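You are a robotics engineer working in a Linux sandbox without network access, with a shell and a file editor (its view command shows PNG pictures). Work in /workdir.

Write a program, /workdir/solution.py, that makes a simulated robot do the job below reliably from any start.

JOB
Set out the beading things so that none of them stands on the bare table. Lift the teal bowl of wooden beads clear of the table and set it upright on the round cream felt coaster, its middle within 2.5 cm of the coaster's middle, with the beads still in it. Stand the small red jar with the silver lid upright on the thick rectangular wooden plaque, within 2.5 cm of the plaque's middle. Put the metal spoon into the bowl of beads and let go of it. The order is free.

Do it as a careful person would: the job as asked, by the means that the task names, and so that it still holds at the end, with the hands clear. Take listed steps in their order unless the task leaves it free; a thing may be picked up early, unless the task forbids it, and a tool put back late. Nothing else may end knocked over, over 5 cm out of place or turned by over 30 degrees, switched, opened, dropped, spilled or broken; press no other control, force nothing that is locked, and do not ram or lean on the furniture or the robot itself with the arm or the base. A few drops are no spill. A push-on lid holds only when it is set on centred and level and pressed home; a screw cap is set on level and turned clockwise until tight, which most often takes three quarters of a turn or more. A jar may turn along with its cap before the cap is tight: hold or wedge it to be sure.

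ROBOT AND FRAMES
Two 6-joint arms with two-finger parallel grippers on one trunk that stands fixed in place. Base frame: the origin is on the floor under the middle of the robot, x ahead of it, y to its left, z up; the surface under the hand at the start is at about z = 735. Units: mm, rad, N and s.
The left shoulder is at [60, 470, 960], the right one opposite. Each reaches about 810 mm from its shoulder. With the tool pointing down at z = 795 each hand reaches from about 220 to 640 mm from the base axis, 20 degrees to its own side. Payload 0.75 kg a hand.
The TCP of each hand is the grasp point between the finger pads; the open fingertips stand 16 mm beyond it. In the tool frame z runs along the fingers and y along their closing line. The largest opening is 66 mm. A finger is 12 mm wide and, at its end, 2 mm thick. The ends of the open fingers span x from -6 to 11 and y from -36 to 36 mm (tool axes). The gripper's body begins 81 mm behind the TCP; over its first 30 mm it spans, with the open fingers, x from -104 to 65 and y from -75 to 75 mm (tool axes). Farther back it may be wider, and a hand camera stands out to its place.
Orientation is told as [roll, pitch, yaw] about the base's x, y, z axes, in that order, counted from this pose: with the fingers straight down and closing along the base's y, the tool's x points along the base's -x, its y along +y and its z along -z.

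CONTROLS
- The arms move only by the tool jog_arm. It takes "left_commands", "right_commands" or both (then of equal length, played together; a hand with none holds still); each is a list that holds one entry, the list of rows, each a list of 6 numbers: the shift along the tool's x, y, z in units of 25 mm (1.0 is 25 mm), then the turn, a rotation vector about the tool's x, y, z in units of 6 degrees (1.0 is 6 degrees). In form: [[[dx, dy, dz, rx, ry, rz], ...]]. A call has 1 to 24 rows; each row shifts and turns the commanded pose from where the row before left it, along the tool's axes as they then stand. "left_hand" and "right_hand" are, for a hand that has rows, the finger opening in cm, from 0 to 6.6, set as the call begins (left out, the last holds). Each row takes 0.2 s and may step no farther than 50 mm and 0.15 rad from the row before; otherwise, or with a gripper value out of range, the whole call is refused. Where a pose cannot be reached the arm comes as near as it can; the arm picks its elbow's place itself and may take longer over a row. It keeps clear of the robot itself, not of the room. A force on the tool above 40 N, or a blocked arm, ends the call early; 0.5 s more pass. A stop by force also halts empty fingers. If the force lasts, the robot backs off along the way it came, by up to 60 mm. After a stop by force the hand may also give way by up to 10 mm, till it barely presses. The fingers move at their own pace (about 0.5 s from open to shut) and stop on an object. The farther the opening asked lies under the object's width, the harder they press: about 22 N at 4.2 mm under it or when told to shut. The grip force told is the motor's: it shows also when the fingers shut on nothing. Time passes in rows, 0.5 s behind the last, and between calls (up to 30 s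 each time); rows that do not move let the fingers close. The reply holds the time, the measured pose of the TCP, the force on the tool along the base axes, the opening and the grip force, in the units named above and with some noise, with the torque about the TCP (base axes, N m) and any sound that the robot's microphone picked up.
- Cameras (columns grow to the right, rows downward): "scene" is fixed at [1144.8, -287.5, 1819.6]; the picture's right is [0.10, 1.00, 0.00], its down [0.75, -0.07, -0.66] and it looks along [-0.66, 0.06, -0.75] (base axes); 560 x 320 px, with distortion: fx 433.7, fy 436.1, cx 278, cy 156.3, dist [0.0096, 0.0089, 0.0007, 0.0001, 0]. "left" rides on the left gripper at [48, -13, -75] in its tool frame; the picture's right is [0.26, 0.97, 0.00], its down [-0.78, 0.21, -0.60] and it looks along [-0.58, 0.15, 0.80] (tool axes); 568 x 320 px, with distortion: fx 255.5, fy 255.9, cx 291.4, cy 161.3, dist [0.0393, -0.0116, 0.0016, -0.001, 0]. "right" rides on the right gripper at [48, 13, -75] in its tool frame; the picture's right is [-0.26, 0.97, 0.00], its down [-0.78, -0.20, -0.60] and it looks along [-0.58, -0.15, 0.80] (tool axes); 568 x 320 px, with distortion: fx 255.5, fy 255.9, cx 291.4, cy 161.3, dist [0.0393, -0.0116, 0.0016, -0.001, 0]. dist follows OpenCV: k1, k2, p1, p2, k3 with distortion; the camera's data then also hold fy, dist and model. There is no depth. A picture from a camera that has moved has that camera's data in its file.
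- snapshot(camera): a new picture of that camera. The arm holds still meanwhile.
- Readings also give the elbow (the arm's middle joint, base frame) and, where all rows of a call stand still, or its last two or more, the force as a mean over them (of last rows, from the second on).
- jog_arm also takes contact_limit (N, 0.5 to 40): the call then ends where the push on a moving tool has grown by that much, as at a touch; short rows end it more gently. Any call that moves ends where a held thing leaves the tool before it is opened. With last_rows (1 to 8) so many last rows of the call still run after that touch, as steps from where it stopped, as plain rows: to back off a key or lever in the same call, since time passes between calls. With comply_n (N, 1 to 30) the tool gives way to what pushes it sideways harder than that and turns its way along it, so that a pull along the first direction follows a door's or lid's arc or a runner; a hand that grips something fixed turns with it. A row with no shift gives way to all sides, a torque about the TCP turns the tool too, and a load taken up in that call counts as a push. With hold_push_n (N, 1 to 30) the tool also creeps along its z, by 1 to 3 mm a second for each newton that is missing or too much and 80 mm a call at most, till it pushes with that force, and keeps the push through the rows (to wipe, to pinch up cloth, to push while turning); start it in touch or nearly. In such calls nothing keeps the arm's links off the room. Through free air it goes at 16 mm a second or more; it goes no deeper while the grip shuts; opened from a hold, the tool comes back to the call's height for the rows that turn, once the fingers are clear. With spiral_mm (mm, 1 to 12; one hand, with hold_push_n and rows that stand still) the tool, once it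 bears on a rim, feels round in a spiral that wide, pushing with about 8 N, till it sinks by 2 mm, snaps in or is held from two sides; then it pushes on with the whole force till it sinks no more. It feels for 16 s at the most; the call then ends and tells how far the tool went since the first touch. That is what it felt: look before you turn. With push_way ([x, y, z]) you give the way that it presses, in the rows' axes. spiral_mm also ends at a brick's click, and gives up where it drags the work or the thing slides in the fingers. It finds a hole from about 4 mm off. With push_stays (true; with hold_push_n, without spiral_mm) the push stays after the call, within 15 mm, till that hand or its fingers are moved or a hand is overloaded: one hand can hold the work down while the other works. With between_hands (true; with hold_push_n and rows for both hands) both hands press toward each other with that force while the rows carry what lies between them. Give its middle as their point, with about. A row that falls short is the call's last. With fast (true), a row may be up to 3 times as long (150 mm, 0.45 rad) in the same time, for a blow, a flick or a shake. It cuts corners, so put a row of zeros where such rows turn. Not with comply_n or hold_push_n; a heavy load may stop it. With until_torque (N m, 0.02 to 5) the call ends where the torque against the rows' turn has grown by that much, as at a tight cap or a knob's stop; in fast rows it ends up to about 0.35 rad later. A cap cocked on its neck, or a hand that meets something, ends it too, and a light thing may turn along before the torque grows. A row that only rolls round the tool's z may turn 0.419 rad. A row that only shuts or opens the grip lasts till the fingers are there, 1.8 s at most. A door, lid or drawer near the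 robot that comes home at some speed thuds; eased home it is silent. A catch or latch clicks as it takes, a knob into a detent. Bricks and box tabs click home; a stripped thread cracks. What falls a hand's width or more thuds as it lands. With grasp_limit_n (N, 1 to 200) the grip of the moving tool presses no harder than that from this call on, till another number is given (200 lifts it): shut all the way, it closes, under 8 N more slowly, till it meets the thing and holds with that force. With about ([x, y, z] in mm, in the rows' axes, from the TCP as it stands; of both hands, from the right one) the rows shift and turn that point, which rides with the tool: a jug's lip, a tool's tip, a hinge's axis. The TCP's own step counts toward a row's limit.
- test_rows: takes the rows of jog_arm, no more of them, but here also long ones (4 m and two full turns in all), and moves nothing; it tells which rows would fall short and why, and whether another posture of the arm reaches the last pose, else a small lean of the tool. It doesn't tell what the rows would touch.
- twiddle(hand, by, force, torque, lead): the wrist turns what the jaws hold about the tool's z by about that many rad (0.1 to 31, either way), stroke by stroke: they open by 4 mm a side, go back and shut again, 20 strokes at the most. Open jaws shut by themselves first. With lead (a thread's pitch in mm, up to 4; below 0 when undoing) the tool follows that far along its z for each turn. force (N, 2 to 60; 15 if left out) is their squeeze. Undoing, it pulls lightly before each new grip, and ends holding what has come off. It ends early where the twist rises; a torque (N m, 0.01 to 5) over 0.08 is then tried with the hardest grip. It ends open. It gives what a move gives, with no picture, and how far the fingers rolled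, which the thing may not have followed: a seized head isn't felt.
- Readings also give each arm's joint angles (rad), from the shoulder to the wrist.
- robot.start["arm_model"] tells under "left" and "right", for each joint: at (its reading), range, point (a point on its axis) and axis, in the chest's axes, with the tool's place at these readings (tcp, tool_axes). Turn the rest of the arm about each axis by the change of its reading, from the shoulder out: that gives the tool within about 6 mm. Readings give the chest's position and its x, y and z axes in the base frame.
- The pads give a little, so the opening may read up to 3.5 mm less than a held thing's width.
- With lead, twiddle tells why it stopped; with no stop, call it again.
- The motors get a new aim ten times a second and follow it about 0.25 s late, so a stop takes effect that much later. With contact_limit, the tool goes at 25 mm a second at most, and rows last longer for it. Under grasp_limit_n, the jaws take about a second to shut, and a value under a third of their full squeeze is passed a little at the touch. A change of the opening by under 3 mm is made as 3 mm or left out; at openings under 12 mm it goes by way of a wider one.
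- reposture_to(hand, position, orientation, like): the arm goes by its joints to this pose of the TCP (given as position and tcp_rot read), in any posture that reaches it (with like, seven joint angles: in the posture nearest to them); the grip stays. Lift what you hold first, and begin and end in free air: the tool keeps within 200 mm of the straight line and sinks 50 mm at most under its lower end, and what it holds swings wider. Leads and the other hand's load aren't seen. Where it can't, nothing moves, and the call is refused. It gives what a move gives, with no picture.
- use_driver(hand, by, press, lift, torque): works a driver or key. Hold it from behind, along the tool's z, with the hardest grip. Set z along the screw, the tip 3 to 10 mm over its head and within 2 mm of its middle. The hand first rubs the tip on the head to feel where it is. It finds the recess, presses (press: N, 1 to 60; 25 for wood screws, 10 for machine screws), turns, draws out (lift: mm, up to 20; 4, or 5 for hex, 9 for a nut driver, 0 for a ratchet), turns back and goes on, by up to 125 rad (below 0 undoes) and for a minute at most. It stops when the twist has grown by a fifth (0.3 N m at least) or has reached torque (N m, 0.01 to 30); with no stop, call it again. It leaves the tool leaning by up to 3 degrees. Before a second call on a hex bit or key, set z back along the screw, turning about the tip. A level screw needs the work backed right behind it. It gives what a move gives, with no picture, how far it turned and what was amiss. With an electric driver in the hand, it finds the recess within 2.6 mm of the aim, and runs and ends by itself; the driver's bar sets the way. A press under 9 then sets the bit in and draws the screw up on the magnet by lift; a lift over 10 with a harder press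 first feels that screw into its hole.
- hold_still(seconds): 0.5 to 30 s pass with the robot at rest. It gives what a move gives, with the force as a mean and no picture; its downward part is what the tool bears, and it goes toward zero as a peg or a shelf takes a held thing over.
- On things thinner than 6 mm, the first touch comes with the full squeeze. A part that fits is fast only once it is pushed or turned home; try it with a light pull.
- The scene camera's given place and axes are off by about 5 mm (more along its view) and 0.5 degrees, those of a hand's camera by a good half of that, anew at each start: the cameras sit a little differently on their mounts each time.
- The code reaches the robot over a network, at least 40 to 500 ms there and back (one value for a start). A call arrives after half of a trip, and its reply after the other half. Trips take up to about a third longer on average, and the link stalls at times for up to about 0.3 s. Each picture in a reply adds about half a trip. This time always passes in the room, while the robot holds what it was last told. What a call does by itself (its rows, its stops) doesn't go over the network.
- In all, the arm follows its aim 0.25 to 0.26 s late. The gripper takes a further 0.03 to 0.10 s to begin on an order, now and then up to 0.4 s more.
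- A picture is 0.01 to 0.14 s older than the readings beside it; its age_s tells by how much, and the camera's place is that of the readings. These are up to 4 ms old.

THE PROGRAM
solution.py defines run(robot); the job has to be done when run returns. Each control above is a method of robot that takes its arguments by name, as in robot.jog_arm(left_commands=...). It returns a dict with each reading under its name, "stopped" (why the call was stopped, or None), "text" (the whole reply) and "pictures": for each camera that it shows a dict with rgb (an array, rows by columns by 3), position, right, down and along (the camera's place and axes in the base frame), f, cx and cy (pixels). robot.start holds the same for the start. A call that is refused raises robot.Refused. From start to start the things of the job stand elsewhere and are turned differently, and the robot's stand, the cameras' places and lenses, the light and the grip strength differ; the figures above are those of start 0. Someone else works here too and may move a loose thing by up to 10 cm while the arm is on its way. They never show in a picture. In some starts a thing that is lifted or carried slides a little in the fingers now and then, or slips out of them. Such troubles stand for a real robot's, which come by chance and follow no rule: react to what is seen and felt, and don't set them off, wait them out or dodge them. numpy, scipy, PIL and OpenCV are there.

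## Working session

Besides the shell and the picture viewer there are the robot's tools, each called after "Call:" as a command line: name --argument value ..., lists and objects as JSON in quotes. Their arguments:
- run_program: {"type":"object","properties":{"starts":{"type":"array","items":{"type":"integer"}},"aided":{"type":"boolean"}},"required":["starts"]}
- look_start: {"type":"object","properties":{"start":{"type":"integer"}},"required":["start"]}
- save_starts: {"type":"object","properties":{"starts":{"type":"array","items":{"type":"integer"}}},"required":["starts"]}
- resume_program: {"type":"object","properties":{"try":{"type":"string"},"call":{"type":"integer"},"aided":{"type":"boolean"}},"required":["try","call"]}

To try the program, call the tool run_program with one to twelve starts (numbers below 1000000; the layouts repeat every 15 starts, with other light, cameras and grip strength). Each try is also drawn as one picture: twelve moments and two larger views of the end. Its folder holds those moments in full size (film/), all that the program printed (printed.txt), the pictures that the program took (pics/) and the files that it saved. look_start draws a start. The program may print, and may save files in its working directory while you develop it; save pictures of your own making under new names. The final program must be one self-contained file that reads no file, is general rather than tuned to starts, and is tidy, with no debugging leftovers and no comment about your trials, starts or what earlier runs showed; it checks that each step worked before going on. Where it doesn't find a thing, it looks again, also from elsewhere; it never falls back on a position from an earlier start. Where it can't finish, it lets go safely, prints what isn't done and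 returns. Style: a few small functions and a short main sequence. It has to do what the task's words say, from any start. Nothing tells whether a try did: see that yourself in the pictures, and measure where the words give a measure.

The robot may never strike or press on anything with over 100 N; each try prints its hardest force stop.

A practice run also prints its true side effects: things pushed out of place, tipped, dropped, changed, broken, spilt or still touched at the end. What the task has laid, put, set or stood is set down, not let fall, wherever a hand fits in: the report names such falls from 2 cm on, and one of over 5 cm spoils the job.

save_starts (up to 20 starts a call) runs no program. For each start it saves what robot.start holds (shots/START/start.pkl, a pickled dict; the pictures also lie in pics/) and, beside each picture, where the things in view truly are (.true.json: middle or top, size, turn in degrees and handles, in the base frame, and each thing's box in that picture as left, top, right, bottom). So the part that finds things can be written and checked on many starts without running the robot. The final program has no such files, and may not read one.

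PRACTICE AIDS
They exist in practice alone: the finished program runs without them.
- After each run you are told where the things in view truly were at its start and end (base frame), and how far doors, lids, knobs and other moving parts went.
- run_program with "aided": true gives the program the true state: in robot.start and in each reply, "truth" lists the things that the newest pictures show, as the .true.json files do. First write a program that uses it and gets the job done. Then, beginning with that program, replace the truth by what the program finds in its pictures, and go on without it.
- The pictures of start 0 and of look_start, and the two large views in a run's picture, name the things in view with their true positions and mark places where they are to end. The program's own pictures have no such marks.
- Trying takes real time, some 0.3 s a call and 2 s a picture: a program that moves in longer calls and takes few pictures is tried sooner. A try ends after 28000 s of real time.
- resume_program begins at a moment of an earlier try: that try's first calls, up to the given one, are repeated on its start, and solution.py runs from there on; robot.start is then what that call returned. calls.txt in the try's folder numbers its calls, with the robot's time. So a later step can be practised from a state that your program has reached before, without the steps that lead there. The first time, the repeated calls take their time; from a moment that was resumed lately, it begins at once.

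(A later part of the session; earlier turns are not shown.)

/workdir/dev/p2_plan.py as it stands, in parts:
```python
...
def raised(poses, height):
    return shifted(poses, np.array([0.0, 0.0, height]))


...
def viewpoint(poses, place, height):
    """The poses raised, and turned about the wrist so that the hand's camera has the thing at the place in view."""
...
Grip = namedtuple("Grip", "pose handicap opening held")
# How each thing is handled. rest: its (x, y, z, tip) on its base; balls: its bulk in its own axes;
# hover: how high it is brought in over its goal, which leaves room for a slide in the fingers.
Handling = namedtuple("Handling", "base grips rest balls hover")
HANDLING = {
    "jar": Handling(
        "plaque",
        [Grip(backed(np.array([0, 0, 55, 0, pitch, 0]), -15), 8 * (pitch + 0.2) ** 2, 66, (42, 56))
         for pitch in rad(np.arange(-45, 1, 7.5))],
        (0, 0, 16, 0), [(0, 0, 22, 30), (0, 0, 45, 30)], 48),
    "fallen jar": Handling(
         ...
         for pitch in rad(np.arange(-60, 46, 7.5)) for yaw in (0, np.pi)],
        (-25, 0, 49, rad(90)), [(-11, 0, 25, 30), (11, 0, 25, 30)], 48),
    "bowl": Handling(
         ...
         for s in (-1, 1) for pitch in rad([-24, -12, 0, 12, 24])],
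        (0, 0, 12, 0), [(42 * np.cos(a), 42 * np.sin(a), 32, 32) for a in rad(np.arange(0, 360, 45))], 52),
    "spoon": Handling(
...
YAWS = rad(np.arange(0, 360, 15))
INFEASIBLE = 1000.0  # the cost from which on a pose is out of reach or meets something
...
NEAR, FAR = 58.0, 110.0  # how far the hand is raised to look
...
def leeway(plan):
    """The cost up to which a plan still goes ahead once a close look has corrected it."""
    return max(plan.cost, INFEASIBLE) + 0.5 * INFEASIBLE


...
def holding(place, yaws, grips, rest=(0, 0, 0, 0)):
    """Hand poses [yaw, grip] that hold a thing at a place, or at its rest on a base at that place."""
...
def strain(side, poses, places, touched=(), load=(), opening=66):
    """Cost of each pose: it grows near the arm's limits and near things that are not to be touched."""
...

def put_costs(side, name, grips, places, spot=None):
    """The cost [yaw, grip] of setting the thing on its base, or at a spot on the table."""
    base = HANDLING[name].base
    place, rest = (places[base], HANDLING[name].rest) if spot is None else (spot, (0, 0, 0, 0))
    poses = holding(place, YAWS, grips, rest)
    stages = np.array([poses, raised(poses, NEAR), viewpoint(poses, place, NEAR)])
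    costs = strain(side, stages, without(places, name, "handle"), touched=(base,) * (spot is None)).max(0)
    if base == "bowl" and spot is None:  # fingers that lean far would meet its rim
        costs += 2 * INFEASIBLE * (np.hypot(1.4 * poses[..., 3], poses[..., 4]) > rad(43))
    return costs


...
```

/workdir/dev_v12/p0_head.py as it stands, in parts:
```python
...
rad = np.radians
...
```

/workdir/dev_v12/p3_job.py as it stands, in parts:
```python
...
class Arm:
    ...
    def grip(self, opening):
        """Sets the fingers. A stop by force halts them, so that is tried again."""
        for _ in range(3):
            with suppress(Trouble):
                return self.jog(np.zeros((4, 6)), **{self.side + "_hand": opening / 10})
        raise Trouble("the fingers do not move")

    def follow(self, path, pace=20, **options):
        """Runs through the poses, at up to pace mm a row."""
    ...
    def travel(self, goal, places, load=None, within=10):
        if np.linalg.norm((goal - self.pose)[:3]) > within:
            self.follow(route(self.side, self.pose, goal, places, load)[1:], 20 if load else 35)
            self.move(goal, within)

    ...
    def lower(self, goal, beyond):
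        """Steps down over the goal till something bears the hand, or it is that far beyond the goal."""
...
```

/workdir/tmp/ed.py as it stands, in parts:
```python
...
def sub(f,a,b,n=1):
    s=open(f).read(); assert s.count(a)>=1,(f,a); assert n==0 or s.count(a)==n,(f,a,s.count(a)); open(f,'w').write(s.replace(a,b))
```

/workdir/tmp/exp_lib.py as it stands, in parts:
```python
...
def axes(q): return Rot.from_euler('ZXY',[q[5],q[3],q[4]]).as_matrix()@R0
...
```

```bash
cd /workdir; cat dev/p3_job.py
```

```text
# ---------------------------------------------------------------- acting

ROUNDS = 24
PAIRS = ["plaque", "jar", "bowl", "coaster"]  # the things that end up standing on each other
PARTNER = {"plaque": "jar", "jar": "plaque", "fallen jar": "plaque", "bowl": "coaster", "coaster": "bowl"}


class Trouble(Exception):
    """A step did not go as planned: look again and start it anew."""


class Arm:
    """One arm with its gripper and camera, and its latest readings."""

    def __init__(self, robot, side):
        self.robot, self.side, self.reading = robot, side, robot.start
        out = np.sign(SHOULDER[side][1])
        self.home = np.r_[330, out * 446, 1070, 0, rad(-25), out * rad(-20)]
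        self.lookout = np.r_[330, out * 170, 1070, 0, rad(5), out * rad(-20)]

    @property
    def pose(self):
        yaw, roll, pitch = Rotation.from_euler("xyz", self.reading[self.side + "_tcp_rot"]).as_euler("ZXY")
        return np.r_[self.reading[self.side + "_position"], roll, pitch, yaw]

    @property
    def width(self):
        return self.reading[self.side + "_grip_width"]

    def holds(self, grip):
        return grip.held[0] < self.width < grip.held[1] and self.reading[self.side + "_grip_force"] > 8

    def jog(self, rows, **options):
        try:
            self.reading = self.robot.jog_arm(**{self.side + "_commands": [rows.tolist()]}, **options)
        except self.robot.Refused as refusal:
            raise Trouble(refusal)
        if self.reading["stopped"]:
            raise Trouble(self.reading["stopped"])

    def grip(self, opening):
        """Sets the fingers. A stop by force halts them, so that is tried again."""
        for _ in range(3):
            with suppress(Trouble):
                return self.jog(np.zeros((4, 6)), **{self.side + "_hand": opening / 10})
        raise Trouble("the fingers do not move")

    def follow(self, path, pace=20, **options):
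        """Runs through the poses, at up to pace mm a row."""
        poses = [self.pose]
        for goal in path:
            change = abs(polar(self.side, goal) - polar(self.side, poses[-1]))
            count = max(np.linalg.norm((goal - poses[-1])[:3]) / pace, (change[0] + change[3:].sum()) / 0.13)
            poses.extend(between(self.side, poses[-1], goal, int(count) + 1)[1:])
        axes = tool_axes(poses)
        inward = axes[:-1].transpose(0, 2, 1)
        rows = np.hstack([np.einsum("nij,nj->ni", inward, np.diff(poses, axis=0)[:, :3]) / 25,
                          Rotation.from_matrix(inward @ axes[1:]).as_rotvec() / rad(6)])
        for part in np.array_split(rows, (len(rows) + 23) // 24):
            self.jog(part, **options)

    def move(self, goal, within):
        """Goes to a near pose, and makes up for what the joints' friction swallows."""
        for _ in range(4):
            if np.linalg.norm((goal - self.pose)[:3]) < within:
                return
            self.follow([goal], 12)
        if np.linalg.norm((goal - self.pose)[:3]) > within + 8:
            raise Trouble("the hand did not arrive")

    def travel(self, goal, places, load=None, within=10):
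        if np.linalg.norm((goal - self.pose)[:3]) > within:
            self.follow(route(self.side, self.pose, goal, places, load)[1:], 20 if load else 35)
            self.move(goal, within)

    def step(self, over, rise):
        """A short step up or down that also steers the hand over a pose."""
        error = np.r_[(over - self.pose)[:2], 0, wrap(over - self.pose)[3:]]
        self.follow([raised(self.pose + 0.4 * error, rise)])

    def lower(self, goal, beyond):
        """Steps down over the goal till something bears the hand, or it is that far beyond the goal."""
        heights, forces = [self.pose[2]], []
        while heights[-1] > goal[2] - beyond and len(heights) < 60:
            self.step(goal, -3)
            heights.append(self.pose[2])
            if heights[0] - heights[-1] > 4 or len(heights) > 9:  # the joints' slack is taken up
                forces.append(self.reading[self.side + "_wrist_force"][2])
                steps, push = (3, 7) if heights[-1] < goal[2] + 8 else (8, 14)
                stalled = len(forces) > steps and heights[-1 - steps] - heights[-1] < 0.8 * steps
                if stalled or forces[-1] > np.median(forces) + push:
                    self.step(self.pose, 4)  # eases the push, so that the fingers can move freely
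                    break
        log("lower", np.round(np.array(heights[-7:]) - goal[2], 1), np.array(forces[-5:]), np.median(forces), len(heights))  # DEV

    def withdraw(self):
        """Rises straight up till the fingers are above the things."""
        start = self.pose
        for _ in range(24):
            if self.pose[2] < TABLE + 110:
                self.step(start, 7)

    def view(self):
        picture = self.robot.snapshot(camera=self.side)["pictures"][self.side]
        return View(picture, backed(self.pose, -16)[:3])

    def open_fingers(self):
        """The corners of two solids that enclose the open fingers."""
        corners = np.array([(-10, 30, 21), (15, 30, 21), *((x, y, -45) for x in (-25, 28) for y in (30, 75))])
        return [self.pose[:3] + finger @ tool_axes(self.pose).T for finger in mirrored(corners)]


class Room:
    """Where the things are, as far as the cameras have shown."""

    def __init__(self, robot):
        self.robot, self.arms = robot, {side: Arm(robot, side) for side in SHOULDER}
        self.places, self.scene = {}, View(robot.start["pictures"]["scene"])
        self.offset, self.offsets = np.zeros(4), []  # from the scene camera's reckoning to a hand's; all seen so far
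        self.refuted = {name: [] for name in LOOKS}  # places at which the thing was seen, but not confirmed
        self.spoon_plan = None  # the plan by which the spoon was last carried to the bowl
        self.setbacks = self.peeks = 0

    def paired(self, name, within):
        """True if the jar or the bowl stands on its base, or if the base bears it, within that distance."""
        partner = self.places.get(PARTNER.get(name))
        return name in self.places and partner is not None and apart(self.places[name], partner) < within

    def undone(self):
        """The things that have not been seen in their places."""
        spoon_in = "handle" in self.places
        done = {"fallen jar" if "fallen jar" in self.places else "jar": self.paired("jar", 17),
                "bowl": self.paired("bowl", 19 if spoon_in else 15), "spoon": spoon_in}
        return [name for name in done if not done[name]]

    def covers_base(self, name):
        return self.paired(name, BULK[name][0][0] + 45)

    def missing(self, names):
        return [name for name in names if not {name, "fallen " + name} & set(self.places)]

    def search(self, view, name):
        """The best place of a thing in a view, on the table or on its base, and its score."""
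        spots = grid(self.places[name], 128, 128, 4) if name in self.places else WORKTOP
        if view.fingertips is not None:
            spots = spots[np.hypot(*(spots - view.fingertips[:2]).T) < 430]
        others = without(self.places, name, "handle")
        for other, place in without(others, PARTNER.get(name)).items():
            spots = spots[np.hypot(*(spots - place[:2]).T) > BULK[other][0][0] - 5]
        if name == "spoon":
            view = view.blanked(np.vstack([ring(0.85 * radius, 0), ring(radius + 5, height)]) + place[:3]
                                for other, place in others.items() for radius, height in BULK[other][:2])
        place, score = view.find(LOOKS[name], spots, self.places[name][2] if name in self.places else TABLE)
        if place is not None and name in HANDLING and name in PARTNER:
            base = PARTNER[name]
            place[2] = TABLE + BULK[base][0][1] * (base in self.places and apart(place, self.places[base]) < 55)
            place, score = view.near(name, place, 24)
        log("search", name, place, round(score, 2))  # DEV
        return place, score

    def note(self, view, names):
        """Finds the things in a view. A known one counts as moved only where it shows clearly better elsewhere."""
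        moved = False
        for name in names:
            look, known = LOOKS[name], self.places.get(name)
            place, score = self.search(view, name)
            doubt = 0.1 * sum(place is None or apart(place, spot) < 30 for spot in self.refuted[name])
            if known is None and score > look.least * (1 + doubt if doubt else max(0.8, 1 - 0.04 * self.setbacks)):
                self.places[name] = place
            elif known is not None and score > look.least and name == "bowl" and apart(place, known) < 40:
                self.places[name] = place  # the same camera has shown the coaster, so this tells best how well it sits
            elif known is not None and score > max(look.least, view.match(look, np.r_[known, 0, 0][None])[0] + 0.15):
                turned = name == "spoon" and abs(wrap(place - known)[3]) > 0.2
                if turned or apart(place, known) > (40 if self.paired(name, 17) else 10):
                    self.forget(name)
                    self.places[name], moved = place, True
            if name == "jar" and self.missing([name]) and self.setbacks:
                self.note(view, ["fallen jar"])
        return moved

    def forget(self, name):
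        self.places = without(self.places, name, "handle" if name == "bowl" else name)

    def refute(self, name, place):
        """Gives up a thing's place. Each time, it takes a clearer sight to believe in that place again."""
        self.forget(name)
        self.refuted[name].append(place)

    def glance(self, *names):
        """Takes a scene picture. True if one of the things has moved."""
        picture = self.robot.snapshot(camera="scene")["pictures"]["scene"]
        fingers = [finger for arm in self.arms.values() if arm.width > 60 for finger in arm.open_fingers()]
        self.scene = View({**picture, "position": picture["position"] + self.offset[:3]}).blanked(fingers)
        return self.note(self.scene, names)

    def sight(self, arm, name, place, reach):
        """The thing's place as the hand's camera shows it, within reach of where it is expected."""
        found, score = arm.view().near(name, place, reach)
        log("sight", name, found, round(score, 2))  # DEV
        if score < LOOKS[name].faint:
            self.refute(name, place)
            raise Trouble(f"the {name} is not where it should be")
        return found

    def align(self, offset):
        """Takes another offset of the scene camera's reckoning, and shifts all places along."""
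        step = (offset - self.offset) * [1, 1, 0, 0]
        self.places = {name: place + step for name, place in self.places.items()}
        self.offset = self.offset + step

    def park(self):
        for arm in self.arms.values():
            arm.withdraw()
            arm.travel(arm.home, self.places, within=25)
            if arm.width < 60:
                arm.grip(66)

    def look_around(self, names):
        """Looks with the hands' cameras for what the scene camera does not show clearly."""
        left, right = self.arms.values()
        for arm, pose in ((left, left.home), (left, left.lookout), (right, right.lookout), (right, right.home)):
            if self.missing(names) and (pose is arm.lookout or names == ["caddy"]):
                arm.travel(pose + [0, 0, 0, 0, 0, 0.4 * np.sin(2 * self.setbacks)], self.places, within=25)
                scenes = [self.scene]
                self.glance(*self.missing(names))
                sought = self.missing(names)
                self.note(arm.view(), sought)
                for name in set(sought) & set(self.places):  # even a faint trace in a scene picture is more exact
                    traces = [scene.near(name, self.places[name], 48) for scene in (*scenes, self.scene)]
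                    place, score = max(traces, key=lambda trace: trace[1])
                    log("trace", name, place, round(score, 2))  # DEV
                    if score > LOOKS[name].faint:
                        self.places[name] = place
                self.park()

    def peek(self):
        """Looks for the spoon's handle on the bowl's rim, from over where it was let go."""
        arm, (bowl, pose) = self.arms[self.spoon_plan.side], goal_of(self.spoon_plan, self.places)
        pose[5] += 0.5 * np.sin(2 * self.peeks)  # each look is from another side
        self.peeks += 1
        arm.travel(viewpoint(pose, bowl, FAR), self.places)
        view = arm.view()
        seen, score = view.near("bowl", bowl, 36)
        log("peekbowl", seen, round(score, 2))  # DEV
        if score > LOOKS["bowl"].faint:
            handle, score = view.blanked(arm.open_fingers()).handle_on(seen)
            log("sight", "handle", handle, round(score, 2))  # DEV
            if score > LOOKS["handle"].least:
                self.places["handle"] = handle + bowl - seen
        self.park()

    def survey(self):
        """With the hands out of the way, looks for all things."""
        if self.offsets:
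            self.align(np.mean(self.offsets, axis=0))
        self.park()
        self.forget("fallen jar")
        self.glance(*self.missing(["caddy"]))
        self.look_around(["caddy"])
        self.note(self.scene, PAIRS)
        self.look_around(PAIRS)
        if "handle" not in self.places:
            self.note(self.scene, ["spoon"])
        if self.spoon_plan and self.missing(["bowl", "spoon", "handle"]) == ["spoon", "handle"]:
            self.peek()
        if "handle" not in self.places:
            self.look_around(["spoon"])


def best_plan(room, name):
    """The way to the thing's base; or to a free spot, if the move is easier in two grips."""
    places = room.places
    plan, spots = choose(name, places, whim=room.setbacks), free_spots(name, places, room.scene.table_edge())
    if plan.cost > 12 and len(spots):
        first = choose(name, places, spots, whim=room.setbacks)
        second = choose(name, {**places, name: np.r_[first.spot[:3], first.put_yaw]})
        if first.cost + second.cost + 3 < plan.cost:
            plan = first
    if name == "spoon" and plan.cost > AWKWARD:
        plan = min(plan, choose_drag(places, room.setbacks), key=lambda plan: plan.cost)
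    return plan


def prepare(room):
    """Plans the next move, and makes it exact by a close look at the base with the hand that is to do it."""
    plans = [best_plan(room, name) for name in room.undone() if not room.missing([name, HANDLING[name].base])]
    plan = min(plans, key=lambda plan: max(plan.cost, INFEASIBLE), default=None)  # the first that fits, else the best
    if plan is None or plan.cost > (TIGHT if room.setbacks else INFEASIBLE):
        if plan and plan.name == "spoon" and room.setbacks:  # some other long, thin thing may have been taken for it
            room.refute("spoon", room.places["spoon"])
        raise Trouble("what is left is out of sight or out of reach")
    log("plan", plan.name, plan.side, round(plan.cost, 1), plan.grip.pose[:3], np.degrees([*plan.grip.pose[3:], plan.pick_yaw or 0, plan.put_yaw or 0]), plan.spot, "off", room.offset)  # DEV
    if plan.spot is None and not room.covers_base(plan.name):
        arm, (place, pose) = room.arms[plan.side], goal_of(plan, room.places)
        arm.travel(viewpoint(pose, place, NEAR), room.places)
        room.align(room.offset + room.sight(arm, HANDLING[plan.name].base, place, 42) - place)
        room.offsets.append(room.offset)
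        hover = raised(goal_of(plan, room.places)[1], HANDLING[plan.name].hover)
        if strain(plan.side, hover, {}) > (leeway(plan) if room.setbacks else INFEASIBLE):
            raise Trouble("the base is farther off than it seemed")
    return plan


def goal_of(plan, places):
    """The place on which the thing is to be set, and the hand's pose that does so."""
    handling = HANDLING[plan.name]
    place, rest = (places[handling.base], handling.rest) if plan.spot is None else (plan.spot, (0, 0, 0, 0))
    return place, holding(place, plan.put_yaw, plan.grip.pose, rest)[0, 0]


def take(room, arm, plan):
    """Closes in on the thing under the hand's camera and grips it. Returns the hand's pose."""
    name, place = plan.name, room.places[plan.name]

    def pose():
        return holding(place, place[3] if LOOKS[name].period else plan.pick_yaw, plan.grip.pose)[0, 0]

    arm.travel(viewpoint(pose(), place, FAR), room.places)
    place = room.sight(arm, name, place, 48)
    room.offsets.append(room.offset + np.clip(place - room.places[name], -20, 20))
    arm.move(viewpoint(pose(), place, NEAR), within=6)
    place = room.sight(arm, name, place, 18)
    if room.covers_base(name):
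        room.align(room.offset + place - room.places[name])
    if strain(arm.side, pose(), room.places, (name, "coaster", "plaque"), opening=plan.grip.opening) > leeway(plan):
        raise Trouble(f"the {name} is not where this grip fits")
    arm.grip(plan.grip.opening)
    arm.move(raised(pose(), NEAR), within=6)
    if name == "spoon":
        tilt = abs(np.sin(plan.grip.pose[3]))
        arm.lower(raised(pose(), (plan.grip.opening / 2 + 5) * tilt), 18)  # till the lower finger meets the table
        if plan.grip.held:
            arm.grip(plan.grip.opening - 18)
            arm.step(arm.pose, -1 - 12 * tilt)  # closing has lifted the lower finger
    else:
        arm.lower(pose(), -1.5)
        if arm.pose[2] > pose()[2] + 20:
            raise Trouble(f"the fingers have landed on the {name}")
    log("grasp", name, pose(), arm.pose - pose())  # DEV
    arm.grip(0)
    return pose()


def deliver(room, arm, plan, shift):
    """Draws the gripped thing clear by the shift, lifts it, carries it over its goal and sets it down."""
    name = plan.name
    log("wayout", name, shift)  # DEV

    def check_grip():
        if not arm.holds(plan.grip):
            raise Trouble(f"the {name} is not in the fingers")

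    check_grip()
    lifted = shifted(raised(arm.pose, CARRY), shift)
    if shift.any():
        arm.move(raised(lifted, 8 - CARRY), within=8)
    arm.move(lifted, within=6)
    for _ in range(3):
        check_grip()
        pose = goal_of(plan, room.places)[1]
        arm.travel(raised(pose, HANDLING[name].hover), room.places, plan, within=5)
        if not room.glance(HANDLING[name].base):
            break
    check_grip()
    arm.lower(pose, 3 if name == "spoon" and plan.spot is None else 12)
    log("put", name, pose, arm.pose - pose)  # DEV


def put_back(room, arm, plan, pose):
    """After a mishap, sets what the hand still holds down where it was taken, or else where it is."""
    with suppress(Trouble):
        if apart(arm.pose, pose) > 30:
            arm.travel(raised(pose, CARRY), room.places, plan)
    with suppress(Trouble):
        arm.lower(np.r_[arm.pose[:2], pose[2], arm.pose[3:]], 12)


def transfer(room, plan):
    """Moves a thing as planned, lets go of it and looks where it came to rest."""
    name, arm = plan.name, room.arms[plan.side]
    pose = take(room, arm, plan)
    shift = way_out(plan, pose, room.places)
    try:
        deliver(room, arm, plan, shift)
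    except Trouble:
        if arm.width > 0.8 and arm.pose[2] > pose[2] + 20:
            put_back(room, arm, plan, shifted(pose, shift))
        raise
    finally:
        room.forget(name)
        if name == "spoon" and plan.spot is None and apart(arm.pose, room.places["bowl"]) < 130:
            room.spoon_plan = plan
        if arm.width > 0.8:
            arm.grip(plan.grip.opening)
    arm.withdraw()
    if name != "spoon":
        place = np.r_[goal_of(plan, room.places)[0][:3], plan.put_yaw]
        if plan.spot is None:
            name, place[2] = name.removeprefix("fallen "), TABLE + BULK[PARTNER[name]][0][1]
        arm.move(viewpoint(arm.pose, place, 15), within=15)
        room.places[name] = room.sight(arm, name, place, 36)


def drag(room, plan):
    """Draws the spoon over the table toward the robot, bearing lightly on its head."""
    arm = room.arms[plan.side]
    take(room, arm, plan)
    room.forget("spoon")
    arm.follow([drawn(arm.pose)], 6, hold_push_n=3, push_way=(-tool_axes(arm.pose)[2]).tolist())


def run(robot):
    room = Room(robot)
    room.note(room.scene, ["caddy", *PAIRS])
    for _ in range(ROUNDS):
        try:
            room.survey()
            if not room.undone():
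                return
            plan = prepare(room)
            (transfer if plan.grip.held else drag)(room, plan)
        except Trouble as trouble:
            print("Trying again:", trouble)
            room.setbacks += 1
    with suppress(Trouble):
        room.survey()
    if room.undone():
        print("Not done:", ", ".join(room.undone()))
```

```bash
cd /workdir/tmp && cat ed.py && cat t_tab.py && cat t_sprel.py && cat ../dev/build.py && diff ../dev/p2_plan.py ../dev_v12/p2_plan.py; diff ../dev/p3_job.py ../dev_v12/p3_job.py
```

```text
V,P,J,D=[f'/workdir/dev/{p}.py' for p in ('p1_vision','p2_plan','p3_job','p9_dev')]
def sub(f,a,b,n=1):
    s=open(f).read(); assert s.count(a)>=1,(f,a); assert n==0 or s.count(a)==n,(f,a,s.count(a)); open(f,'w').write(s.replace(a,b))
import sys
from t_loc2 import true_places
exec(''.join(open(f'/workdir/dev/{p}.py').read() for p in ('p0_head','p1_vision','p2_plan','p3_job')))
from multiprocessing import Pool
def log(*a): pass
EDGE=[200,200,200,250,200,200,250,300,250,250,200,250,200,200,200]
class R:
    setbacks=0; offset=0
    @property
    def scene(self): return self
    def table_edge(self): return self.edge
def one(s):
    r=R(); r.edge=EDGE[s%15]+int(sys.argv[1]); r.places=P=true_places(s); out=[]
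    for n in ('jar','bowl','spoon'):
        p=best_plan(r,n); out.append(f"{p.side[0]}{p.cost:.0f}"+('' if p.spot is None else '*' if p.grip.held else 'D'))
        if n!='spoon': P[n]=P[HANDLING[n].base]+[0,0,HANDLING[n].rest[2],0]
    return f"{s}:"+','.join(out)
if __name__=='__main__': print(*Pool(2).map(one,range(15)))
import glob,re,ast,sys,numpy as np
from scipy.spatial.transform import Rotation
np.set_printoptions(precision=0,suppress=True)
lo=int(sys.argv[1])
for f in sorted(glob.glob('/workdir/runs/0*/log.txt')):
    run=f.split('/')[3]
    if int(run[:3])<lo: continue
    last=None; T=None; plan=''; rel=None
    for l in open(f):
        if l.startswith('plan spoon'): plan=l.strip()[10:75]
        m=re.match(r"#\d+ snap scene (\{.*\})",l)
        if m:
            T2=ast.literal_eval(m[1])
            if rel and 'bowl' in T2:
                c,tilt,B,pl,p=rel; A=np.array(T2['bowl'][:3],float); S=np.array(T2.get('spoon',(0,0,0))[:3],float)
                print(f"{run:14s} r {np.hypot(*(c-B)[:2]):3.0f} z {c[2]:.0f} tilt {tilt:>2s} tcp r {np.hypot(*(p-B)[:2]):3.0f} z {p[2]:.0f} | bowl moved {np.hypot(*(A-B)[:2]):3.0f} | spoon end r {np.hypot(*(S-A)[:2]):3.0f} z {S[2]:.0f} t {T2.get('spoon',(0,)*4)[3]} |",pl); rel=None
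            T=T2
        m=re.search(r"n\d+ (\[.*?\]) \[(.*?)\] F .* w ([\d.]+) [\d.-]+ (?:HELD (\w+) \[(.*?)\] tilt (\S+))?",l)
        if m:
            if m[4]=='spoon' and float(m[3])>0.8:
                p=np.array(ast.literal_eval(m[1])); R=Rotation.from_euler('xyz',np.array(m[2].split(),float),degrees=True).as_matrix()*[-1,1,-1]
                last=(p+R@np.array(m[5].split(),float),m[6],p)
            elif last:
                if T and 'bowl' in T and np.hypot(*(last[0]-T['bowl'][:3])[:2])<60 and last[0][2]<815: rel=(last[0],last[1],np.array(T['bowl'][:3],float),plan,last[2])
                last=None
import sys
final = len(sys.argv) > 1
s = ''.join(open(f'/workdir/dev/{p}.py').read() for p in ('p0_head', 'p1_vision', 'p2_plan', 'p3_job'))
if final: s = ''.join(l for l in s.splitlines(True) if not l.rstrip().endswith('# DEV'))
else: s += open('/workdir/dev/p9_dev.py').read()
open('/workdir/solution.py', 'w').write(s)
print(len(s.splitlines()), 'lines')
63c63
<         [Grip(np.array([0, -s * 64, 43, s * rad(16), pitch, 0]), 12 * pitch ** 2, 50, (1.5, 12))
---
>         [Grip(np.array([0, -s * 64, 43, s * rad(16), pitch, 0]), 12 * pitch ** 2, 50, (1.5, 9))
72c72
<         (-23, 0, 44, rad(26)), [(x, 0, 10, 14) for x in (-58, -20, 20, 56)], 35),
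---
>         (-25, 0, 38, rad(22)), [(x, 0, 10, 14) for x in (-58, -20, 20, 56)], 38),
```

```bash
cd /workdir; cat dev/p0_head.py dev/p1_vision.py; cat dev/p9_dev.py
```

```text
"""Set out the beading things: jar on the plaque, bowl on the coaster, spoon in the bowl.

Each round parks the hands, looks at the table and makes one move, till all three things are seen in place.
Units are mm and rad, in the base frame.
A hand pose is (x, y, z, roll, pitch, yaw): straight down, then pitched, rolled and yawed.
A thing's place is (x, y, z, yaw) of the middle of its foot.
"""
from collections import namedtuple
from contextlib import suppress
from copy import copy

import cv2
import numpy as np
from scipy.spatial.transform import Rotation

TABLE = 735.0
SHOULDER = {"left": np.array([60.0, 470.0, 960.0]), "right": np.array([60.0, -470.0, 960.0])}
rad = np.radians


def wrap(angle):
    return (angle + np.pi) % (2 * np.pi) - np.pi


def apart(a, b):
    """Level distance between two places or poses."""
    return float(np.hypot(a[0] - b[0], a[1] - b[1]))


# ---------------------------------------------------------------- seeing

def grid(centre, half_x, half_y, step):
    x, y = np.meshgrid(np.arange(-half_x, half_x + 1, step), np.arange(-half_y, half_y + 1, step))
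    return np.c_[x.ravel(), y.ravel()] + centre[:2]


def ring(radius, z, count=24, start=0.0, end=360.0):
    angles = rad(start + (end - start) * (np.arange(count) + 0.5) / count)
    return np.c_[radius * np.cos(angles), radius * np.sin(angles), np.full(count, z)]


def disc(radius, z):
    return np.vstack([ring(radius, z, 12), ring(0.6 * radius, z, 8), ring(0.2 * radius, z, 3)])


def line(a, b, count=8):
    return np.linspace(a, b, count)


def frame(x, y, z):
    corners = [(x, y, z), (-x, y, z), (-x, -y, z), (x, -y, z), (x, y, z)]
    return [line(a, b, 10)[1:-1] for a, b in zip(corners, corners[1:])]


def mirrored(points):
    return [points, points * [1, -1, 1]]


def lying(points):
    """Points of the jar as they lie when it has fallen, with its foot toward x."""
    return points[:, ::-1] * [-1, 1, 1] + [33, 0, 25]


WORKTOP = grid(np.array([480.0, 0.0]), 260, 560, 4)  # where things are searched for
# A thing's look in its own axes. period: the turn that brings it back to itself (0: round, x toward the camera);
# mark: a cue that has to show near its middle, and the height of that; outlines with their weight;
# patches: (cue, points, weight); the scores that count as seen: least anywhere, faint where it is expected.
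Look = namedtuple("Look", "period mark outlines weight patches least faint")
STEM = line((18, 0, 8), (-66, 0, 6), 16)
ROUND_SPOON = np.vstack([*mirrored(STEM + [0, 13, 0]), ring(1, 1, 10, -130, 130) * [34, 23, 8] + [46, 0, 0],
                         line((-78, 0, 5), (-90, 0, 5), 5)])
ROUND_PLAQUE = np.vstack(frame(76, 58, 8))
ON_WALL = line((2, 0, 63), (24, 0, 54), 10)  # the spoon's handle over the bowl's wall, from the rim inward
BESIDE = np.vstack(mirrored(ON_WALL + [0, 12, 0]))
JAR_RIMS = [ring(radius, z, 10, -70, 70) for radius, z in ((26, 66), (26, 55), (24.5, 0))]
LOOKS = {
    "bowl": Look(0, ("wood", 22), [ring(69, 56, 40, 80, 280), ring(67, 56, 24, -80, 80)], 0.8,
                 [("wood", disc(24, 22), 0.3), ("wood", ring(58, 50), -0.3), ("teal", ring(62, 53), 0.3),
                  ("teal", ring(78, 56, 16, 90, 270), -0.2)], 0.7, 0.55),
    "coaster": Look(0, ("pink", 12), [ring(50, 12, 40)], 0.8,
                    [("pink", disc(22, 12), 0.5), ("pink", ring(44, 12), -0.5), ("thin", ring(42, 12), -0.3),
                     ("plain", ring(44, 12), 0.1)], 0.65, 0.55),
    "jar": Look(0, ("red", 45), [ring(26, 66, 32), ring(26, 55, 8, -70, 70), ring(24.5, 0, 8, -70, 70),
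                                 *mirrored(line((0, 25, 4), (0, 25, 30), 4))], 0.9,
                [("red", np.vstack([ring(24, z, 7, -65, 65) for z in (8, 25, 42, 49)]), 0.4),
                 ("red", disc(18, 66), -0.15), ("red", ring(38, 0, 9, -70, 70), -0.3),
                 ("plain", ring(38, 0, 9, -70, 70), 0.1)], 0.6, 0.5),
    "fallen jar": Look(2 * np.pi, ("red", 35),
                       [*map(lying, JAR_RIMS), *mirrored(lying(line((0, 25, 4), (0, 25, 62), 12)))], 0.9,
                       [("red", lying(np.vstack([ring(24, z, 7, -65, 65) for z in (5, 12, 25, 42, 49)])), 0.5),
                        ("red", lying(ring(26, 62, 7, -65, 65)), -0.3), ("red", ring(50, 20), -0.5)], 0.6, 0.5),
    "plaque": Look(np.pi, ("tan", 16), frame(59, 41.5, 16), 0.8,
                   [("tan", np.vstack([disc(20, 16), *frame(50, 33, 16)]), 0.4),
                    ("wood", ROUND_PLAQUE, -0.3), ("plain", ROUND_PLAQUE, 0.2)], 0.9, 0.85),
    "spoon": Look(2 * np.pi, ("thin", 8), [ring(1, 1, 20, -150, 150) * [24, 14, 10] + [46, 0, 0],
                                           *mirrored(line((18, 2.2, 8), (-66, 4.2, 6), 16))], 0.6,
                  [("thin", STEM, 0.4), ("metal", disc(1, 1) * [20, 11, 7] + [46, 0, 0], 0.4),
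                   ("thin", ROUND_SPOON, -0.8), ("plain", ROUND_SPOON, 0.3), ("teal", ROUND_SPOON, -0.5)], 1.0, 0.88),
    "handle": Look(2 * np.pi, None, [line((0, 0, 64), (40, 0, 48), 16)], 1.0,
                   [("thin", ON_WALL, 0.3), ("thin", BESIDE, -0.3), ("wood", BESIDE, -0.3)], 0.37, 0.37),
    "caddy": Look(0, None, [ring(156, 157, 48, 70, 290)], 0.8,
                  [("dark", ring(155, 157, 48, 70, 290), 0.4), ("dark", ring(170, 157, 40, 70, 290), -0.4),
                   ("thin", ring(144, 157, 40, 70, 290), 0.2), ("thin", ring(173, 157, 40, 70, 290), -0.2),
                   ("dark", np.vstack([disc(100, 130), disc(110, 30)]), 0.2),
                   ("dark", ring(190, 10, 12, -70, 70), -0.2)], 0.6, 0.25),
}


def ramp(values, low, high):
    return np.clip((values - low) / (high - low), 0, 1)


def blur(image, sigma):
    return cv2.GaussianBlur(image, (0, 0), sigma)


def square(size):
    return np.ones((int(size) | 1,) * 2, np.uint8)


def sample(image, pixels):
    return cv2.remap(image, pixels, None, cv2.INTER_LINEAR)


class View:
    """One picture, turned into maps of colour cues (relative to the table's colour) and of edge directions."""

    def __init__(self, picture, fingertips=None):
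        self.camera, self.fingertips = picture, fingertips
        self.pixel = (picture["position"][2] - TABLE) / picture["f"] * 1.25
        logs = np.log(blur(picture["rgb"].astype(np.float32), 0.7) + 8)
        light = logs.mean(2)
        r, g, b = np.moveaxis(logs - np.median(logs[light > np.percentile(light, 75)], 0), 2, 0)
        red, blue, light = r - g, b - g, (r + g + b) / 3
        self.hidden = hidden = self.big_dark_things((light < -1.35) & (red < 0.35))
        shade = cv2.morphologyEx(light, cv2.MORPH_BLACKHAT, square(36 / self.pixel))
        fine = square(max(5, 14 / self.pixel))
        thin = cv2.morphologyEx(light, cv2.MORPH_CLOSE, fine) - cv2.morphologyEx(light, cv2.MORPH_OPEN, fine)
        cues = {
            "wood": ramp(-blue, 0.1, 0.24) * ramp(red, 0.0, 0.1) * ramp(red, 0.5, 0.38),
            "tan": ramp(red - blue, 0.05, 0.4) * ramp(-blue, 0.02, 0.1) * ramp(light, -1.1, -0.8),
            "teal": ramp(-red, 0.0, 0.12),
            "red": ramp(red, 0.06, 0.3) * ramp(blue, -0.28, -0.16) * ramp(light, -0.1, -0.4),
            "pink": ramp(red, 0.1, 0.22) * ramp(abs(blue), 0.25, 0.15) * ramp(light, -0.9, -0.6),
            "plain": ramp(abs(red), 0.25, 0.15) * ramp(abs(blue), 0.3, 0.2) * ramp(light, -1.1, -0.8),
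            "metal": ramp(shade, 0.15, 0.6) * ramp(np.hypot(red, blue), 0.45, 0.3),
            "thin": ramp(thin, 0.06, 0.35),
        }
        self.cues = {name: blur((cue * ~hidden).astype(np.float32), 0.6) for name, cue in cues.items()}
        self.cues["dark"] = blur(ramp(-light, 0.4, 1.0), 0.6)
        dx, dy = (cv2.Sobel(logs, -1, *order, scale=1 / 8) for order in ((1, 0), (0, 1)))
        xx, yy, xy = ((a * b).mean(2) for a, b in ((dx, dx), (dy, dy), (dx, dy)))
        gain = (~hidden | (fingertips is None)) / (xx + yy + 0.025 ** 2)
        self.edges = blur(np.dstack([yy - xx, -2 * xy]) * gain[..., None], 1.0)

    @staticmethod
    def big_dark_things(dark):
        """The robot's own parts and the caddy, which hide what lies behind them."""
        solid = cv2.morphologyEx(dark.astype(np.uint8), cv2.MORPH_OPEN, square(5))
        _, labels, stats, _ = cv2.connectedComponentsWithStats(solid)
        big = (stats[:, cv2.CC_STAT_AREA] > 2000)[labels] & (solid > 0)
        return cv2.dilate(big.astype(np.uint8), square(7)) > 0

    def blanked(self, solids):
        """The view without what the solids cover, each given by its corners."""
        keep = np.ones(self.hidden.shape, np.float32)
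        for corners in solids:
            cv2.fillConvexPoly(keep, cv2.convexHull(self.project(corners).astype(np.int32)), 0)
        view = copy(self)
        view.edges, view.cues = self.edges * keep[..., None], {name: cue * keep for name, cue in self.cues.items()}
        return view

    def project(self, points):
        camera = self.camera
        x, y, z = np.moveaxis((points - camera["position"]) @ np.array(
            [camera["right"], camera["down"], camera["along"]]).T, -1, 0)
        x, y = (np.clip(v / np.maximum(z, 1), -1.6, 1.6) for v in (x, y))
        k1, k2, p1, p2, k3 = camera.get("dist", (0,) * 5)
        r = x * x + y * y
        gain = 1 + r * (k1 + r * (k2 + r * k3))
        u = camera["cx"] + camera["f"] * (x * gain + 2 * p1 * x * y + p2 * (r + 2 * x * x))
        v = camera["cy"] + camera.get("fy", camera["f"]) * (y * gain + p1 * (r + 2 * y * y) + 2 * p2 * x * y)
        return np.stack([u, v], -1).astype(np.float32)

    def pixels(self, look, points, fits):
        """Where the points show for each fit (x, y, z, yaw, and the hand's unknown lean about x and y)."""
        toward = self.camera["position"][:2] - fits[:, :2]
        yaw = fits[:, 3:4] if look.period else np.arctan2(toward[:, 1:], toward[:, :1])
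        x, y, z = points.T
        world = fits[:, None, :3] + np.stack([x * np.cos(yaw) - y * np.sin(yaw), x * np.sin(yaw) + y * np.cos(yaw),
                                              z + 0 * yaw], -1)
        if self.fingertips is not None:
            world += np.cross((fits[:, [4, 5, 5]] * [1, 1, 0])[:, None], world - self.fingertips)
        return self.project(world)

    def match(self, look, fits):
        """How well the picture shows the look at each fit."""
        along = []
        for outline in look.outlines:
            pixels = self.pixels(look, outline, fits)
            du, dv = np.moveaxis(np.gradient(pixels, axis=1), -1, 0)
            way = np.stack([du * du - dv * dv, 2 * du * dv], -1) / (du * du + dv * dv + 1e-6)[..., None]
            along.append((sample(self.edges, pixels) * way).sum(-1))
        score = look.weight * np.hstack(along).mean(1)
        for cue, points, weight in look.patches:
            score += weight * sample(self.cues[cue], self.pixels(look, points, fits)).mean(1)
        return score

    def find(self, look, spots, z, yaws=None):
        """The best place of the look at or near the spots (x, y), and its score."""
        if look.mark:
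            cue, height = look.mark
            marks = cv2.dilate(self.cues[cue], square(24 / self.pixel))
            parts = np.array_split(np.c_[spots, np.full(len(spots), z + height)], len(spots) // 9000 + 1)
            spots = spots[np.hstack([sample(marks, self.project(part[None]))[0] for part in parts]) > 0.2]
        fits = np.c_[spots, np.full(len(spots), z), np.zeros((len(spots), 3))]
        if yaws is None:
            yaws = np.arange(0, look.period, rad(9)) if look.period else [0.0]
        fits = np.vstack([fits + [0, 0, 0, yaw, 0, 0] for yaw in yaws])
        if not len(fits):
            return None, 0.0
        scores = np.concatenate([self.match(look, part) for part in np.array_split(fits, len(fits) // 4000 + 1)])
        found = []
        for _ in range(4):
            best = fits[scores.argmax()]
            found.append(self.refine(look, best))
            scores[(np.hypot(*(fits - best)[:, :2].T) < 12) & (abs(wrap(fits[:, 3] - best[3])) < 1)] = -9
        return max(found, key=lambda result: result[1])

    def near(self, name, place, reach):
        """The thing's best place within reach of an expected one, and its score."""
        look = LOOKS[name]
        yaws = place[3] + rad(np.arange(-20, 21, 5)) if look.period else None
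        found, score = self.find(look, grid(place, reach, reach, 3), place[2], yaws)
        if found is None:
            return None, 0.0
        if name == "jar" and self.find(LOOKS["fallen jar"], grid(found, 24, 24, 4), place[2])[1] > score:
            return None, 0.0
        return np.r_[found[:2], place[2], found[3] if look.period else place[3]], score

    def handle_on(self, bowl):
        """Where the spoon's handle most likely crosses the rim of the bowl at that place, and its score."""
        rim = ring(68, 0, 240)
        fits = np.vstack([np.c_[bowl[:3] + rim, np.arctan2(-rim[:, 1], -rim[:, 0]) + skew, np.zeros((len(rim), 2))]
                          for skew in rad(np.arange(-24, 25, 6))])
        scores = self.match(LOOKS["handle"], fits)
        return fits[scores.argmax(), :4], scores.max()

    def table_edge(self):
        """The x from which on the table's bare top shows."""
        xs = np.arange(150, 451, 5)
        across = np.array([line((x, -400, TABLE), (x, 400, TABLE), 40) for x in xs])
        return xs[np.cumsum(0.55 - sample(self.cues["plain"], self.project(across)).mean(1)).argmax()]

    def refine(self, look, fit):
        """Shrinking random search round a fit. A hand camera's height and lean are only roughly known."""
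        doubt = np.array([4.0, 0.05, 0.05]) * (self.fingertips is not None)
        spread = np.array([4, 4, doubt[0], 0.07, *doubt[1:] * 0.6])
        random, prior = np.random.default_rng(0), fit[[2, 4, 5]]
        for _ in range(14):
            fits = fit + spread * random.normal(size=(200, 6))
            scores = self.match(look, fits) - 0.012 * (((fits[:, [2, 4, 5]] - prior) / (doubt + 1e-9)) ** 2).sum(1)
            elite = fits[np.argsort(-scores)[:12]]
            fit, spread = elite.mean(0), 0.5 * spread + 0.6 * elite.std(0)
        return fit[:4], float(scores.max())


# ---- development hooks
import json, time as _time
_LOG, _TRUTH, _PICS = [], {}, []
_NM = {'wood bead bowl': 'bowl', 'bead jar': 'jar', 'wool coaster': 'coaster', 'wooden plaque': 'plaque', 'bead spoon': 'spoon', 'turning tool caddy basket': 'caddy'}
np.set_printoptions(precision=2, suppress=True, linewidth=250)


_OUT, _print = [], print


def print(*words):
    _OUT.append(' '.join(str(w) for w in words))


def log(*words):
    extra = ''
    words = [w.replace('fallen jar', 'Fjar') if isinstance(w, str) else w for w in words]
    _TRUTH.update({'Fjar': _TRUTH['jar']} if 'jar' in _TRUTH else {})
    if words[0] in ('sight', 'search', 'trace') and words[2] is not None and words[1] in _TRUTH:
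        t = _TRUTH[words[1]]
        extra = f" err {np.round(words[2][:2] - t['centre'][:2], 1)} z {words[2][2] - t.get('foot_top_z', [735])[0]:.1f} tyaw {t.get('yaw')}"
    print(*words, extra)


class _Proxy:
    def __init__(self, robot):
        self._robot, self.start, self.Refused, self.n, self.last = robot, robot.start, robot.Refused, 0, robot.start
        if 'scene' not in (robot.start.get('pictures') or {}):
            self.start = {**robot.start, 'pictures': robot.snapshot(camera='scene')['pictures']}
        self._see(robot.start)

    def _see(self, reply):
        for t in reply.get('truth') or []:
            if t['name'] in _NM:
                n = _NM[t['name']]
                old = _TRUTH.get(n)
                if old and np.hypot(*np.subtract(t['centre'], old['centre'])[:2]) > 25 and not any(
                        self.last.get(s + '_grip_force', 0) > 8 or reply.get(s + '_grip_force', 0) > 8 for s in ('left', 'right')):
                    print('MOVED', n, old['centre'], t['centre'], old.get('yaw'), t.get('yaw'))
                _TRUTH[n] = t
        return reply

    def snapshot(self, camera):
        self.n += 1
        reply = self._see(self._robot.snapshot(camera=camera))
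        _PICS.append(dict(n=self.n, camera=camera, truth=dict(_TRUTH), seen=[_NM[t['name']] for t in reply.get('truth') or [] if t['name'] in _NM],
                          reading={k: v for k, v in self.last.items() if k.endswith(('position', 'tcp_rot', 'width', 'grip_force'))}))
        print(f"#{self.n} snap {camera}", {k: (*[int(x) for x in v['centre']], v.get('tilt')) for k, v in _TRUTH.items() if k not in ('caddy', 'Fjar')} if camera == 'scene' else '')
        return reply

    def jog_arm(self, **kw):
        self.n += 1
        reply = self.last = self._see(self._robot.jog_arm(**kw))
        s = 'left' if 'left_commands' in kw else 'right'
        held = ''
        if reply[s + '_grip_force'] > 8:
            p = np.array(reply[s + '_position'])
            near = min((k for k in ('jar', 'bowl', 'spoon') if k in _TRUTH), key=lambda k: np.linalg.norm(_TRUTH[k]['centre'] - p), default=None)
            if near:
                R = Rotation.from_euler('xyz', reply[s + '_tcp_rot']).as_matrix() * [-1, 1, -1]
                held = f"HELD {near} {np.round(R.T @ (_TRUTH[near]['centre'] - p))} tilt {_TRUTH[near].get('tilt')}"
        sound = [f'{k}={v}' for k, v in reply.items() if 'sound' in k or 'hear' in k]
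        print(f"  #{self.n} {s[0]} t{reply['clock']} n{len(kw[s + '_commands'][0])}", reply[s + '_position'], np.degrees(reply[s + '_tcp_rot']).round().astype(int),
              'F', reply[s + '_wrist_force'], 'w', reply[s + '_grip_width'], reply[s + '_grip_force'], held, *sound, 'STOP ' + reply['stopped'] if reply['stopped'] else '')
        return reply


_run = run
_init = Room.__init__


def _seeded(self, robot):
    _init(self, robot)
    if robot.start.get('clock', 0) > 5 and _SEED:
        robot.snapshot('scene')
        for n, z in (('jar', 751), ('plaque', 735), ('bowl', 747), ('coaster', 735)):
            self.places[n] = np.r_[_TRUTH[n]['centre'][:2], z, rad(_TRUTH[n].get('yaw', 0))]


_SEED = True
Room.__init__ = _seeded


def run(robot):
    try:
        _run(_Proxy(robot))
    finally:
        json.dump(_PICS, open('pics.json', 'w'), default=lambda o: np.asarray(o).tolist())
        open('log.txt', 'w').write('\n'.join(_OUT))


_TIP = False
_deliver = deliver


def deliver(room, arm, plan, shift):
    global _TIP
    if _TIP and plan.name == 'jar':
        _TIP = False
        random = np.random.default_rng(int(room.places['jar'][0] * 1000))
        here, there = arm.pose, room.places['plaque']
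        arm.move(raised(here, 40), 6)
        spot = here[:2] + (there[:2] - here[:2]) * random.uniform(0, 0.4)
        arm.move(np.r_[spot, here[2] + 40, 0, here[4] + rad(60), here[5] + random.uniform(-2, 2)], 6)
        arm.move(raised(arm.pose, -35), 6)
        arm.grip(66)
        raise Trouble('TEST: jar laid down')
    _deliver(room, arm, plan, shift)
```

```bash
cd /workdir/tmp && mkdir -p ../dev_v13pre && cp ../dev/*.py ../dev_v13pre/ && cat > e_hover.py <<'EOF'
from ed import *
sub(P, '''# How each thing is handled. rest: its (x, y, z, tip) on its base; balls: its bulk in its own axes;
# hover: how high it is brought in over its goal, which leaves room for a slide in the fingers.
Handling = namedtuple("Handling", "base grips rest balls hover")''',
'''# How each thing is handled. rest and hover: its (x, y, z, tip) on its base, and as it is brought in over that;
# balls: its bulk in its own axes. The hover and the balls leave room for a slide in the fingers.
Handling = namedtuple("Handling", "base grips rest hover balls")''')
sub(P, '(0, 0, 16, 0), [(0, 0, 22, 30), (0, 0, 45, 30)], 48),', '(0, 0, 16, 0), (0, 0, 64, 0), [(0, 0, 22, 30), (0, 0, 45, 30)]),')
sub(P, '(-25, 0, 49, rad(90)), [(-11, 0, 25, 30), (11, 0, 25, 30)], 48),', '(-25, 0, 49, rad(90)), (-25, 0, 97, rad(90)), [(-11, 0, 25, 30), (11, 0, 25, 30)]),')
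sub(P, '(0, 0, 12, 0), [(42 * np.cos(a), 42 * np.sin(a), 32, 32) for a in rad(np.arange(0, 360, 45))], 52),', '(0, 0, 12, 0), (0, 0, 64, 0), [(42 * np.cos(a), 42 * np.sin(a), 32, 32) for a in rad(np.arange(0, 360, 45))]),')
sub(P, '(-23, 0, 44, rad(26)), [(x, 0, 10, 14) for x in (-58, -20, 20, 56)], 35),', '(-23, 0, 44, rad(26)), (-23, 0, 84, 0), [(x, 0, -6, 14) for x in (-58, -20, 20, 56)]),')
sub(P, '''def put_costs(side, name, grips, places, spot=None):
    """The cost [yaw, grip] of setting the thing on its base, or at a spot on the table."""
    base = HANDLING[name].base
    place, rest = (places[base], HANDLING[name].rest) if spot is None else (spot, (0, 0, 0, 0))
    poses = holding(place, YAWS, grips, rest)
    stages = np.array([poses, raised(poses, NEAR), viewpoint(poses, place, NEAR)])
''', '''def setting(name, places, spot, yaws, grips):
    """The place of the base, or the spot, and the hand poses [yaw, grip] at the thing's rest and hover there."""
    base, _, rest, hover, _ = HANDLING[name]
    place, rest, hover = (places[base], rest, hover) if spot is None else (spot, (0, 0, 0, 0), (0, 0, 48, 0))
    return place, holding(place, yaws, grips, rest), holding(place, yaws, grips, hover)


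def goal_of(plan, places):
    """The place on which the thing is to be set, the hand's pose that does so, and the pose that brings it in."""
    place, poses, hovers = setting(plan.name, places, plan.spot, plan.put_yaw, plan.grip.pose)
    return place, poses[0, 0], hovers[0, 0]


def put_costs(side, name, grips, places, spot=None):
    """The cost [yaw, grip] of setting the thing on its base, or at a spot on the table."""
    base = HANDLING[name].base
    place, poses, hovers = setting(name, places, spot, YAWS, grips)
    stages = np.array([poses, hovers, raised(poses, NEAR), viewpoint(poses, place, NEAR)])
''')
sub(J, '''def goal_of(plan, places):
    """The place on which the thing is to be set, and the hand's pose that does so."""
    handling = HANDLING[plan.name]
    place, rest = (places[handling.base], handling.rest) if plan.spot is None else (plan.spot, (0, 0, 0, 0))
    return place, holding(place, plan.put_yaw, plan.grip.pose, rest)[0, 0]


''', '')
sub(J, 'arm, (bowl, pose) = self.arms', 'arm, (bowl, pose, _) = self.arms')
sub(J, 'arm, (place, pose) = room.arms', 'arm, (place, pose, _) = room.arms')
sub(J, '''        hover = raised(goal_of(plan, room.places)[1], HANDLING[plan.name].hover)
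        if strain(plan.side, hover, {}) > (leeway(plan) if room.setbacks else INFEASIBLE):
''', '''        hover = goal_of(plan, room.places)[2]
        if strain(plan.side, hover, {}) > (leeway(plan) if room.setbacks else INFEASIBLE):
''')
sub(J, '''        pose = goal_of(plan, room.places)[1]
        arm.travel(raised(pose, HANDLING[name].hover), room.places, plan, within=5)
''', '''        _, pose, hover = goal_of(plan, room.places)
        arm.travel(hover, room.places, plan, within=5)
''')
sub(J, '''    arm.lower(pose, 3 if name == "spoon" and plan.spot is None else 12)
''', '''    if name == "spoon" and plan.spot is None:
        arm.follow([raised(pose, 30)], 12)  # dips its head into the bowl
        arm.lower(pose, -3)
    else:
        arm.lower(pose, 12)
''')
EOF
python e_hover.py && python t_tab.py 0; python t_sprel.py 50
```

```text
0:r1,r1,r2 1:r1,r0,r4 2:r1,r0,r6 3:r7,r0,l5* 4:r1,r0,l12* 5:r2,r0,r14* 6:r4,l1,l7 7:r1,l1,r13* 8:r1,r0,l6* 9:r2,l2,l6* 10:r2,r0,l5* 11:r1,l1,l14 12:r2,r0,r3 13:r4,l1,l3 14:r2,r1,l5D
050_start117   r  24 z 788 tilt 28 tcp r  49 z 811 | bowl moved   4 | spoon end r  30 z 793 t 23 |  right 3.0 [-25.26   0.87  14.12] [ -8.   -27.     0.    83.63   
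050_start167   r  30 z 790 tilt 27 tcp r  46 z 814 | bowl moved   7 | spoon end r  26 z 792 t 24 |  right 10.6 [-30.5    3.08  14.44] [-24.    -9.     0.   116.83  
050_start171   r  21 z 790 tilt 76 tcp r  43 z 809 | bowl moved   1 | spoon end r  27 z 792 t 24 |  left 7.4 [-20.5    3.08  14.44] [ 24.     9.   180.    68.45  45
050_start173   r  17 z 791 tilt 26 tcp r  38 z 811 | bowl moved   1 | spoon end r  16 z 791 t 25 |  right 2.3 [-20.5   0.   15.8] [ 0.   -9.    0.   34.87 60.  ] No
050_start174   r  20 z 789 tilt 78 tcp r  10 z 799 | bowl moved   0 | spoon end r  24 z 792 t 23 |  left 10.8 [ 4.5  -2.12 15.19] [ 16.     9.     0.   218.86 150. 
050_start176   r  16 z 791 tilt 75 tcp r  18 z 800 | bowl moved   2 | spoon end r  18 z 792 t 48 |  left 14.2 [ 2.    3.16 14.62] [ 24.     0.   180.    77.33  75. 
050_start181   r  28 z 793 tilt 24 tcp r  54 z 814 | bowl moved   6 | spoon end r  29 z 792 t 24 |  right 3.8 [-35.26  -0.87  14.12] [  8.   -27.     0.     5.02  6
050_start185   r  34 z 778 tilt 92 tcp r  45 z 798 | bowl moved   5 | spoon end r  34 z 778 t 95 |  right 1.6 [-18.   0.  16.] [  0.     0.     0.   209.24  15.  ] 
```

```bash
cd /workdir && python dev/build.py && python -c "import solution"
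```

```text
1081 lines
```

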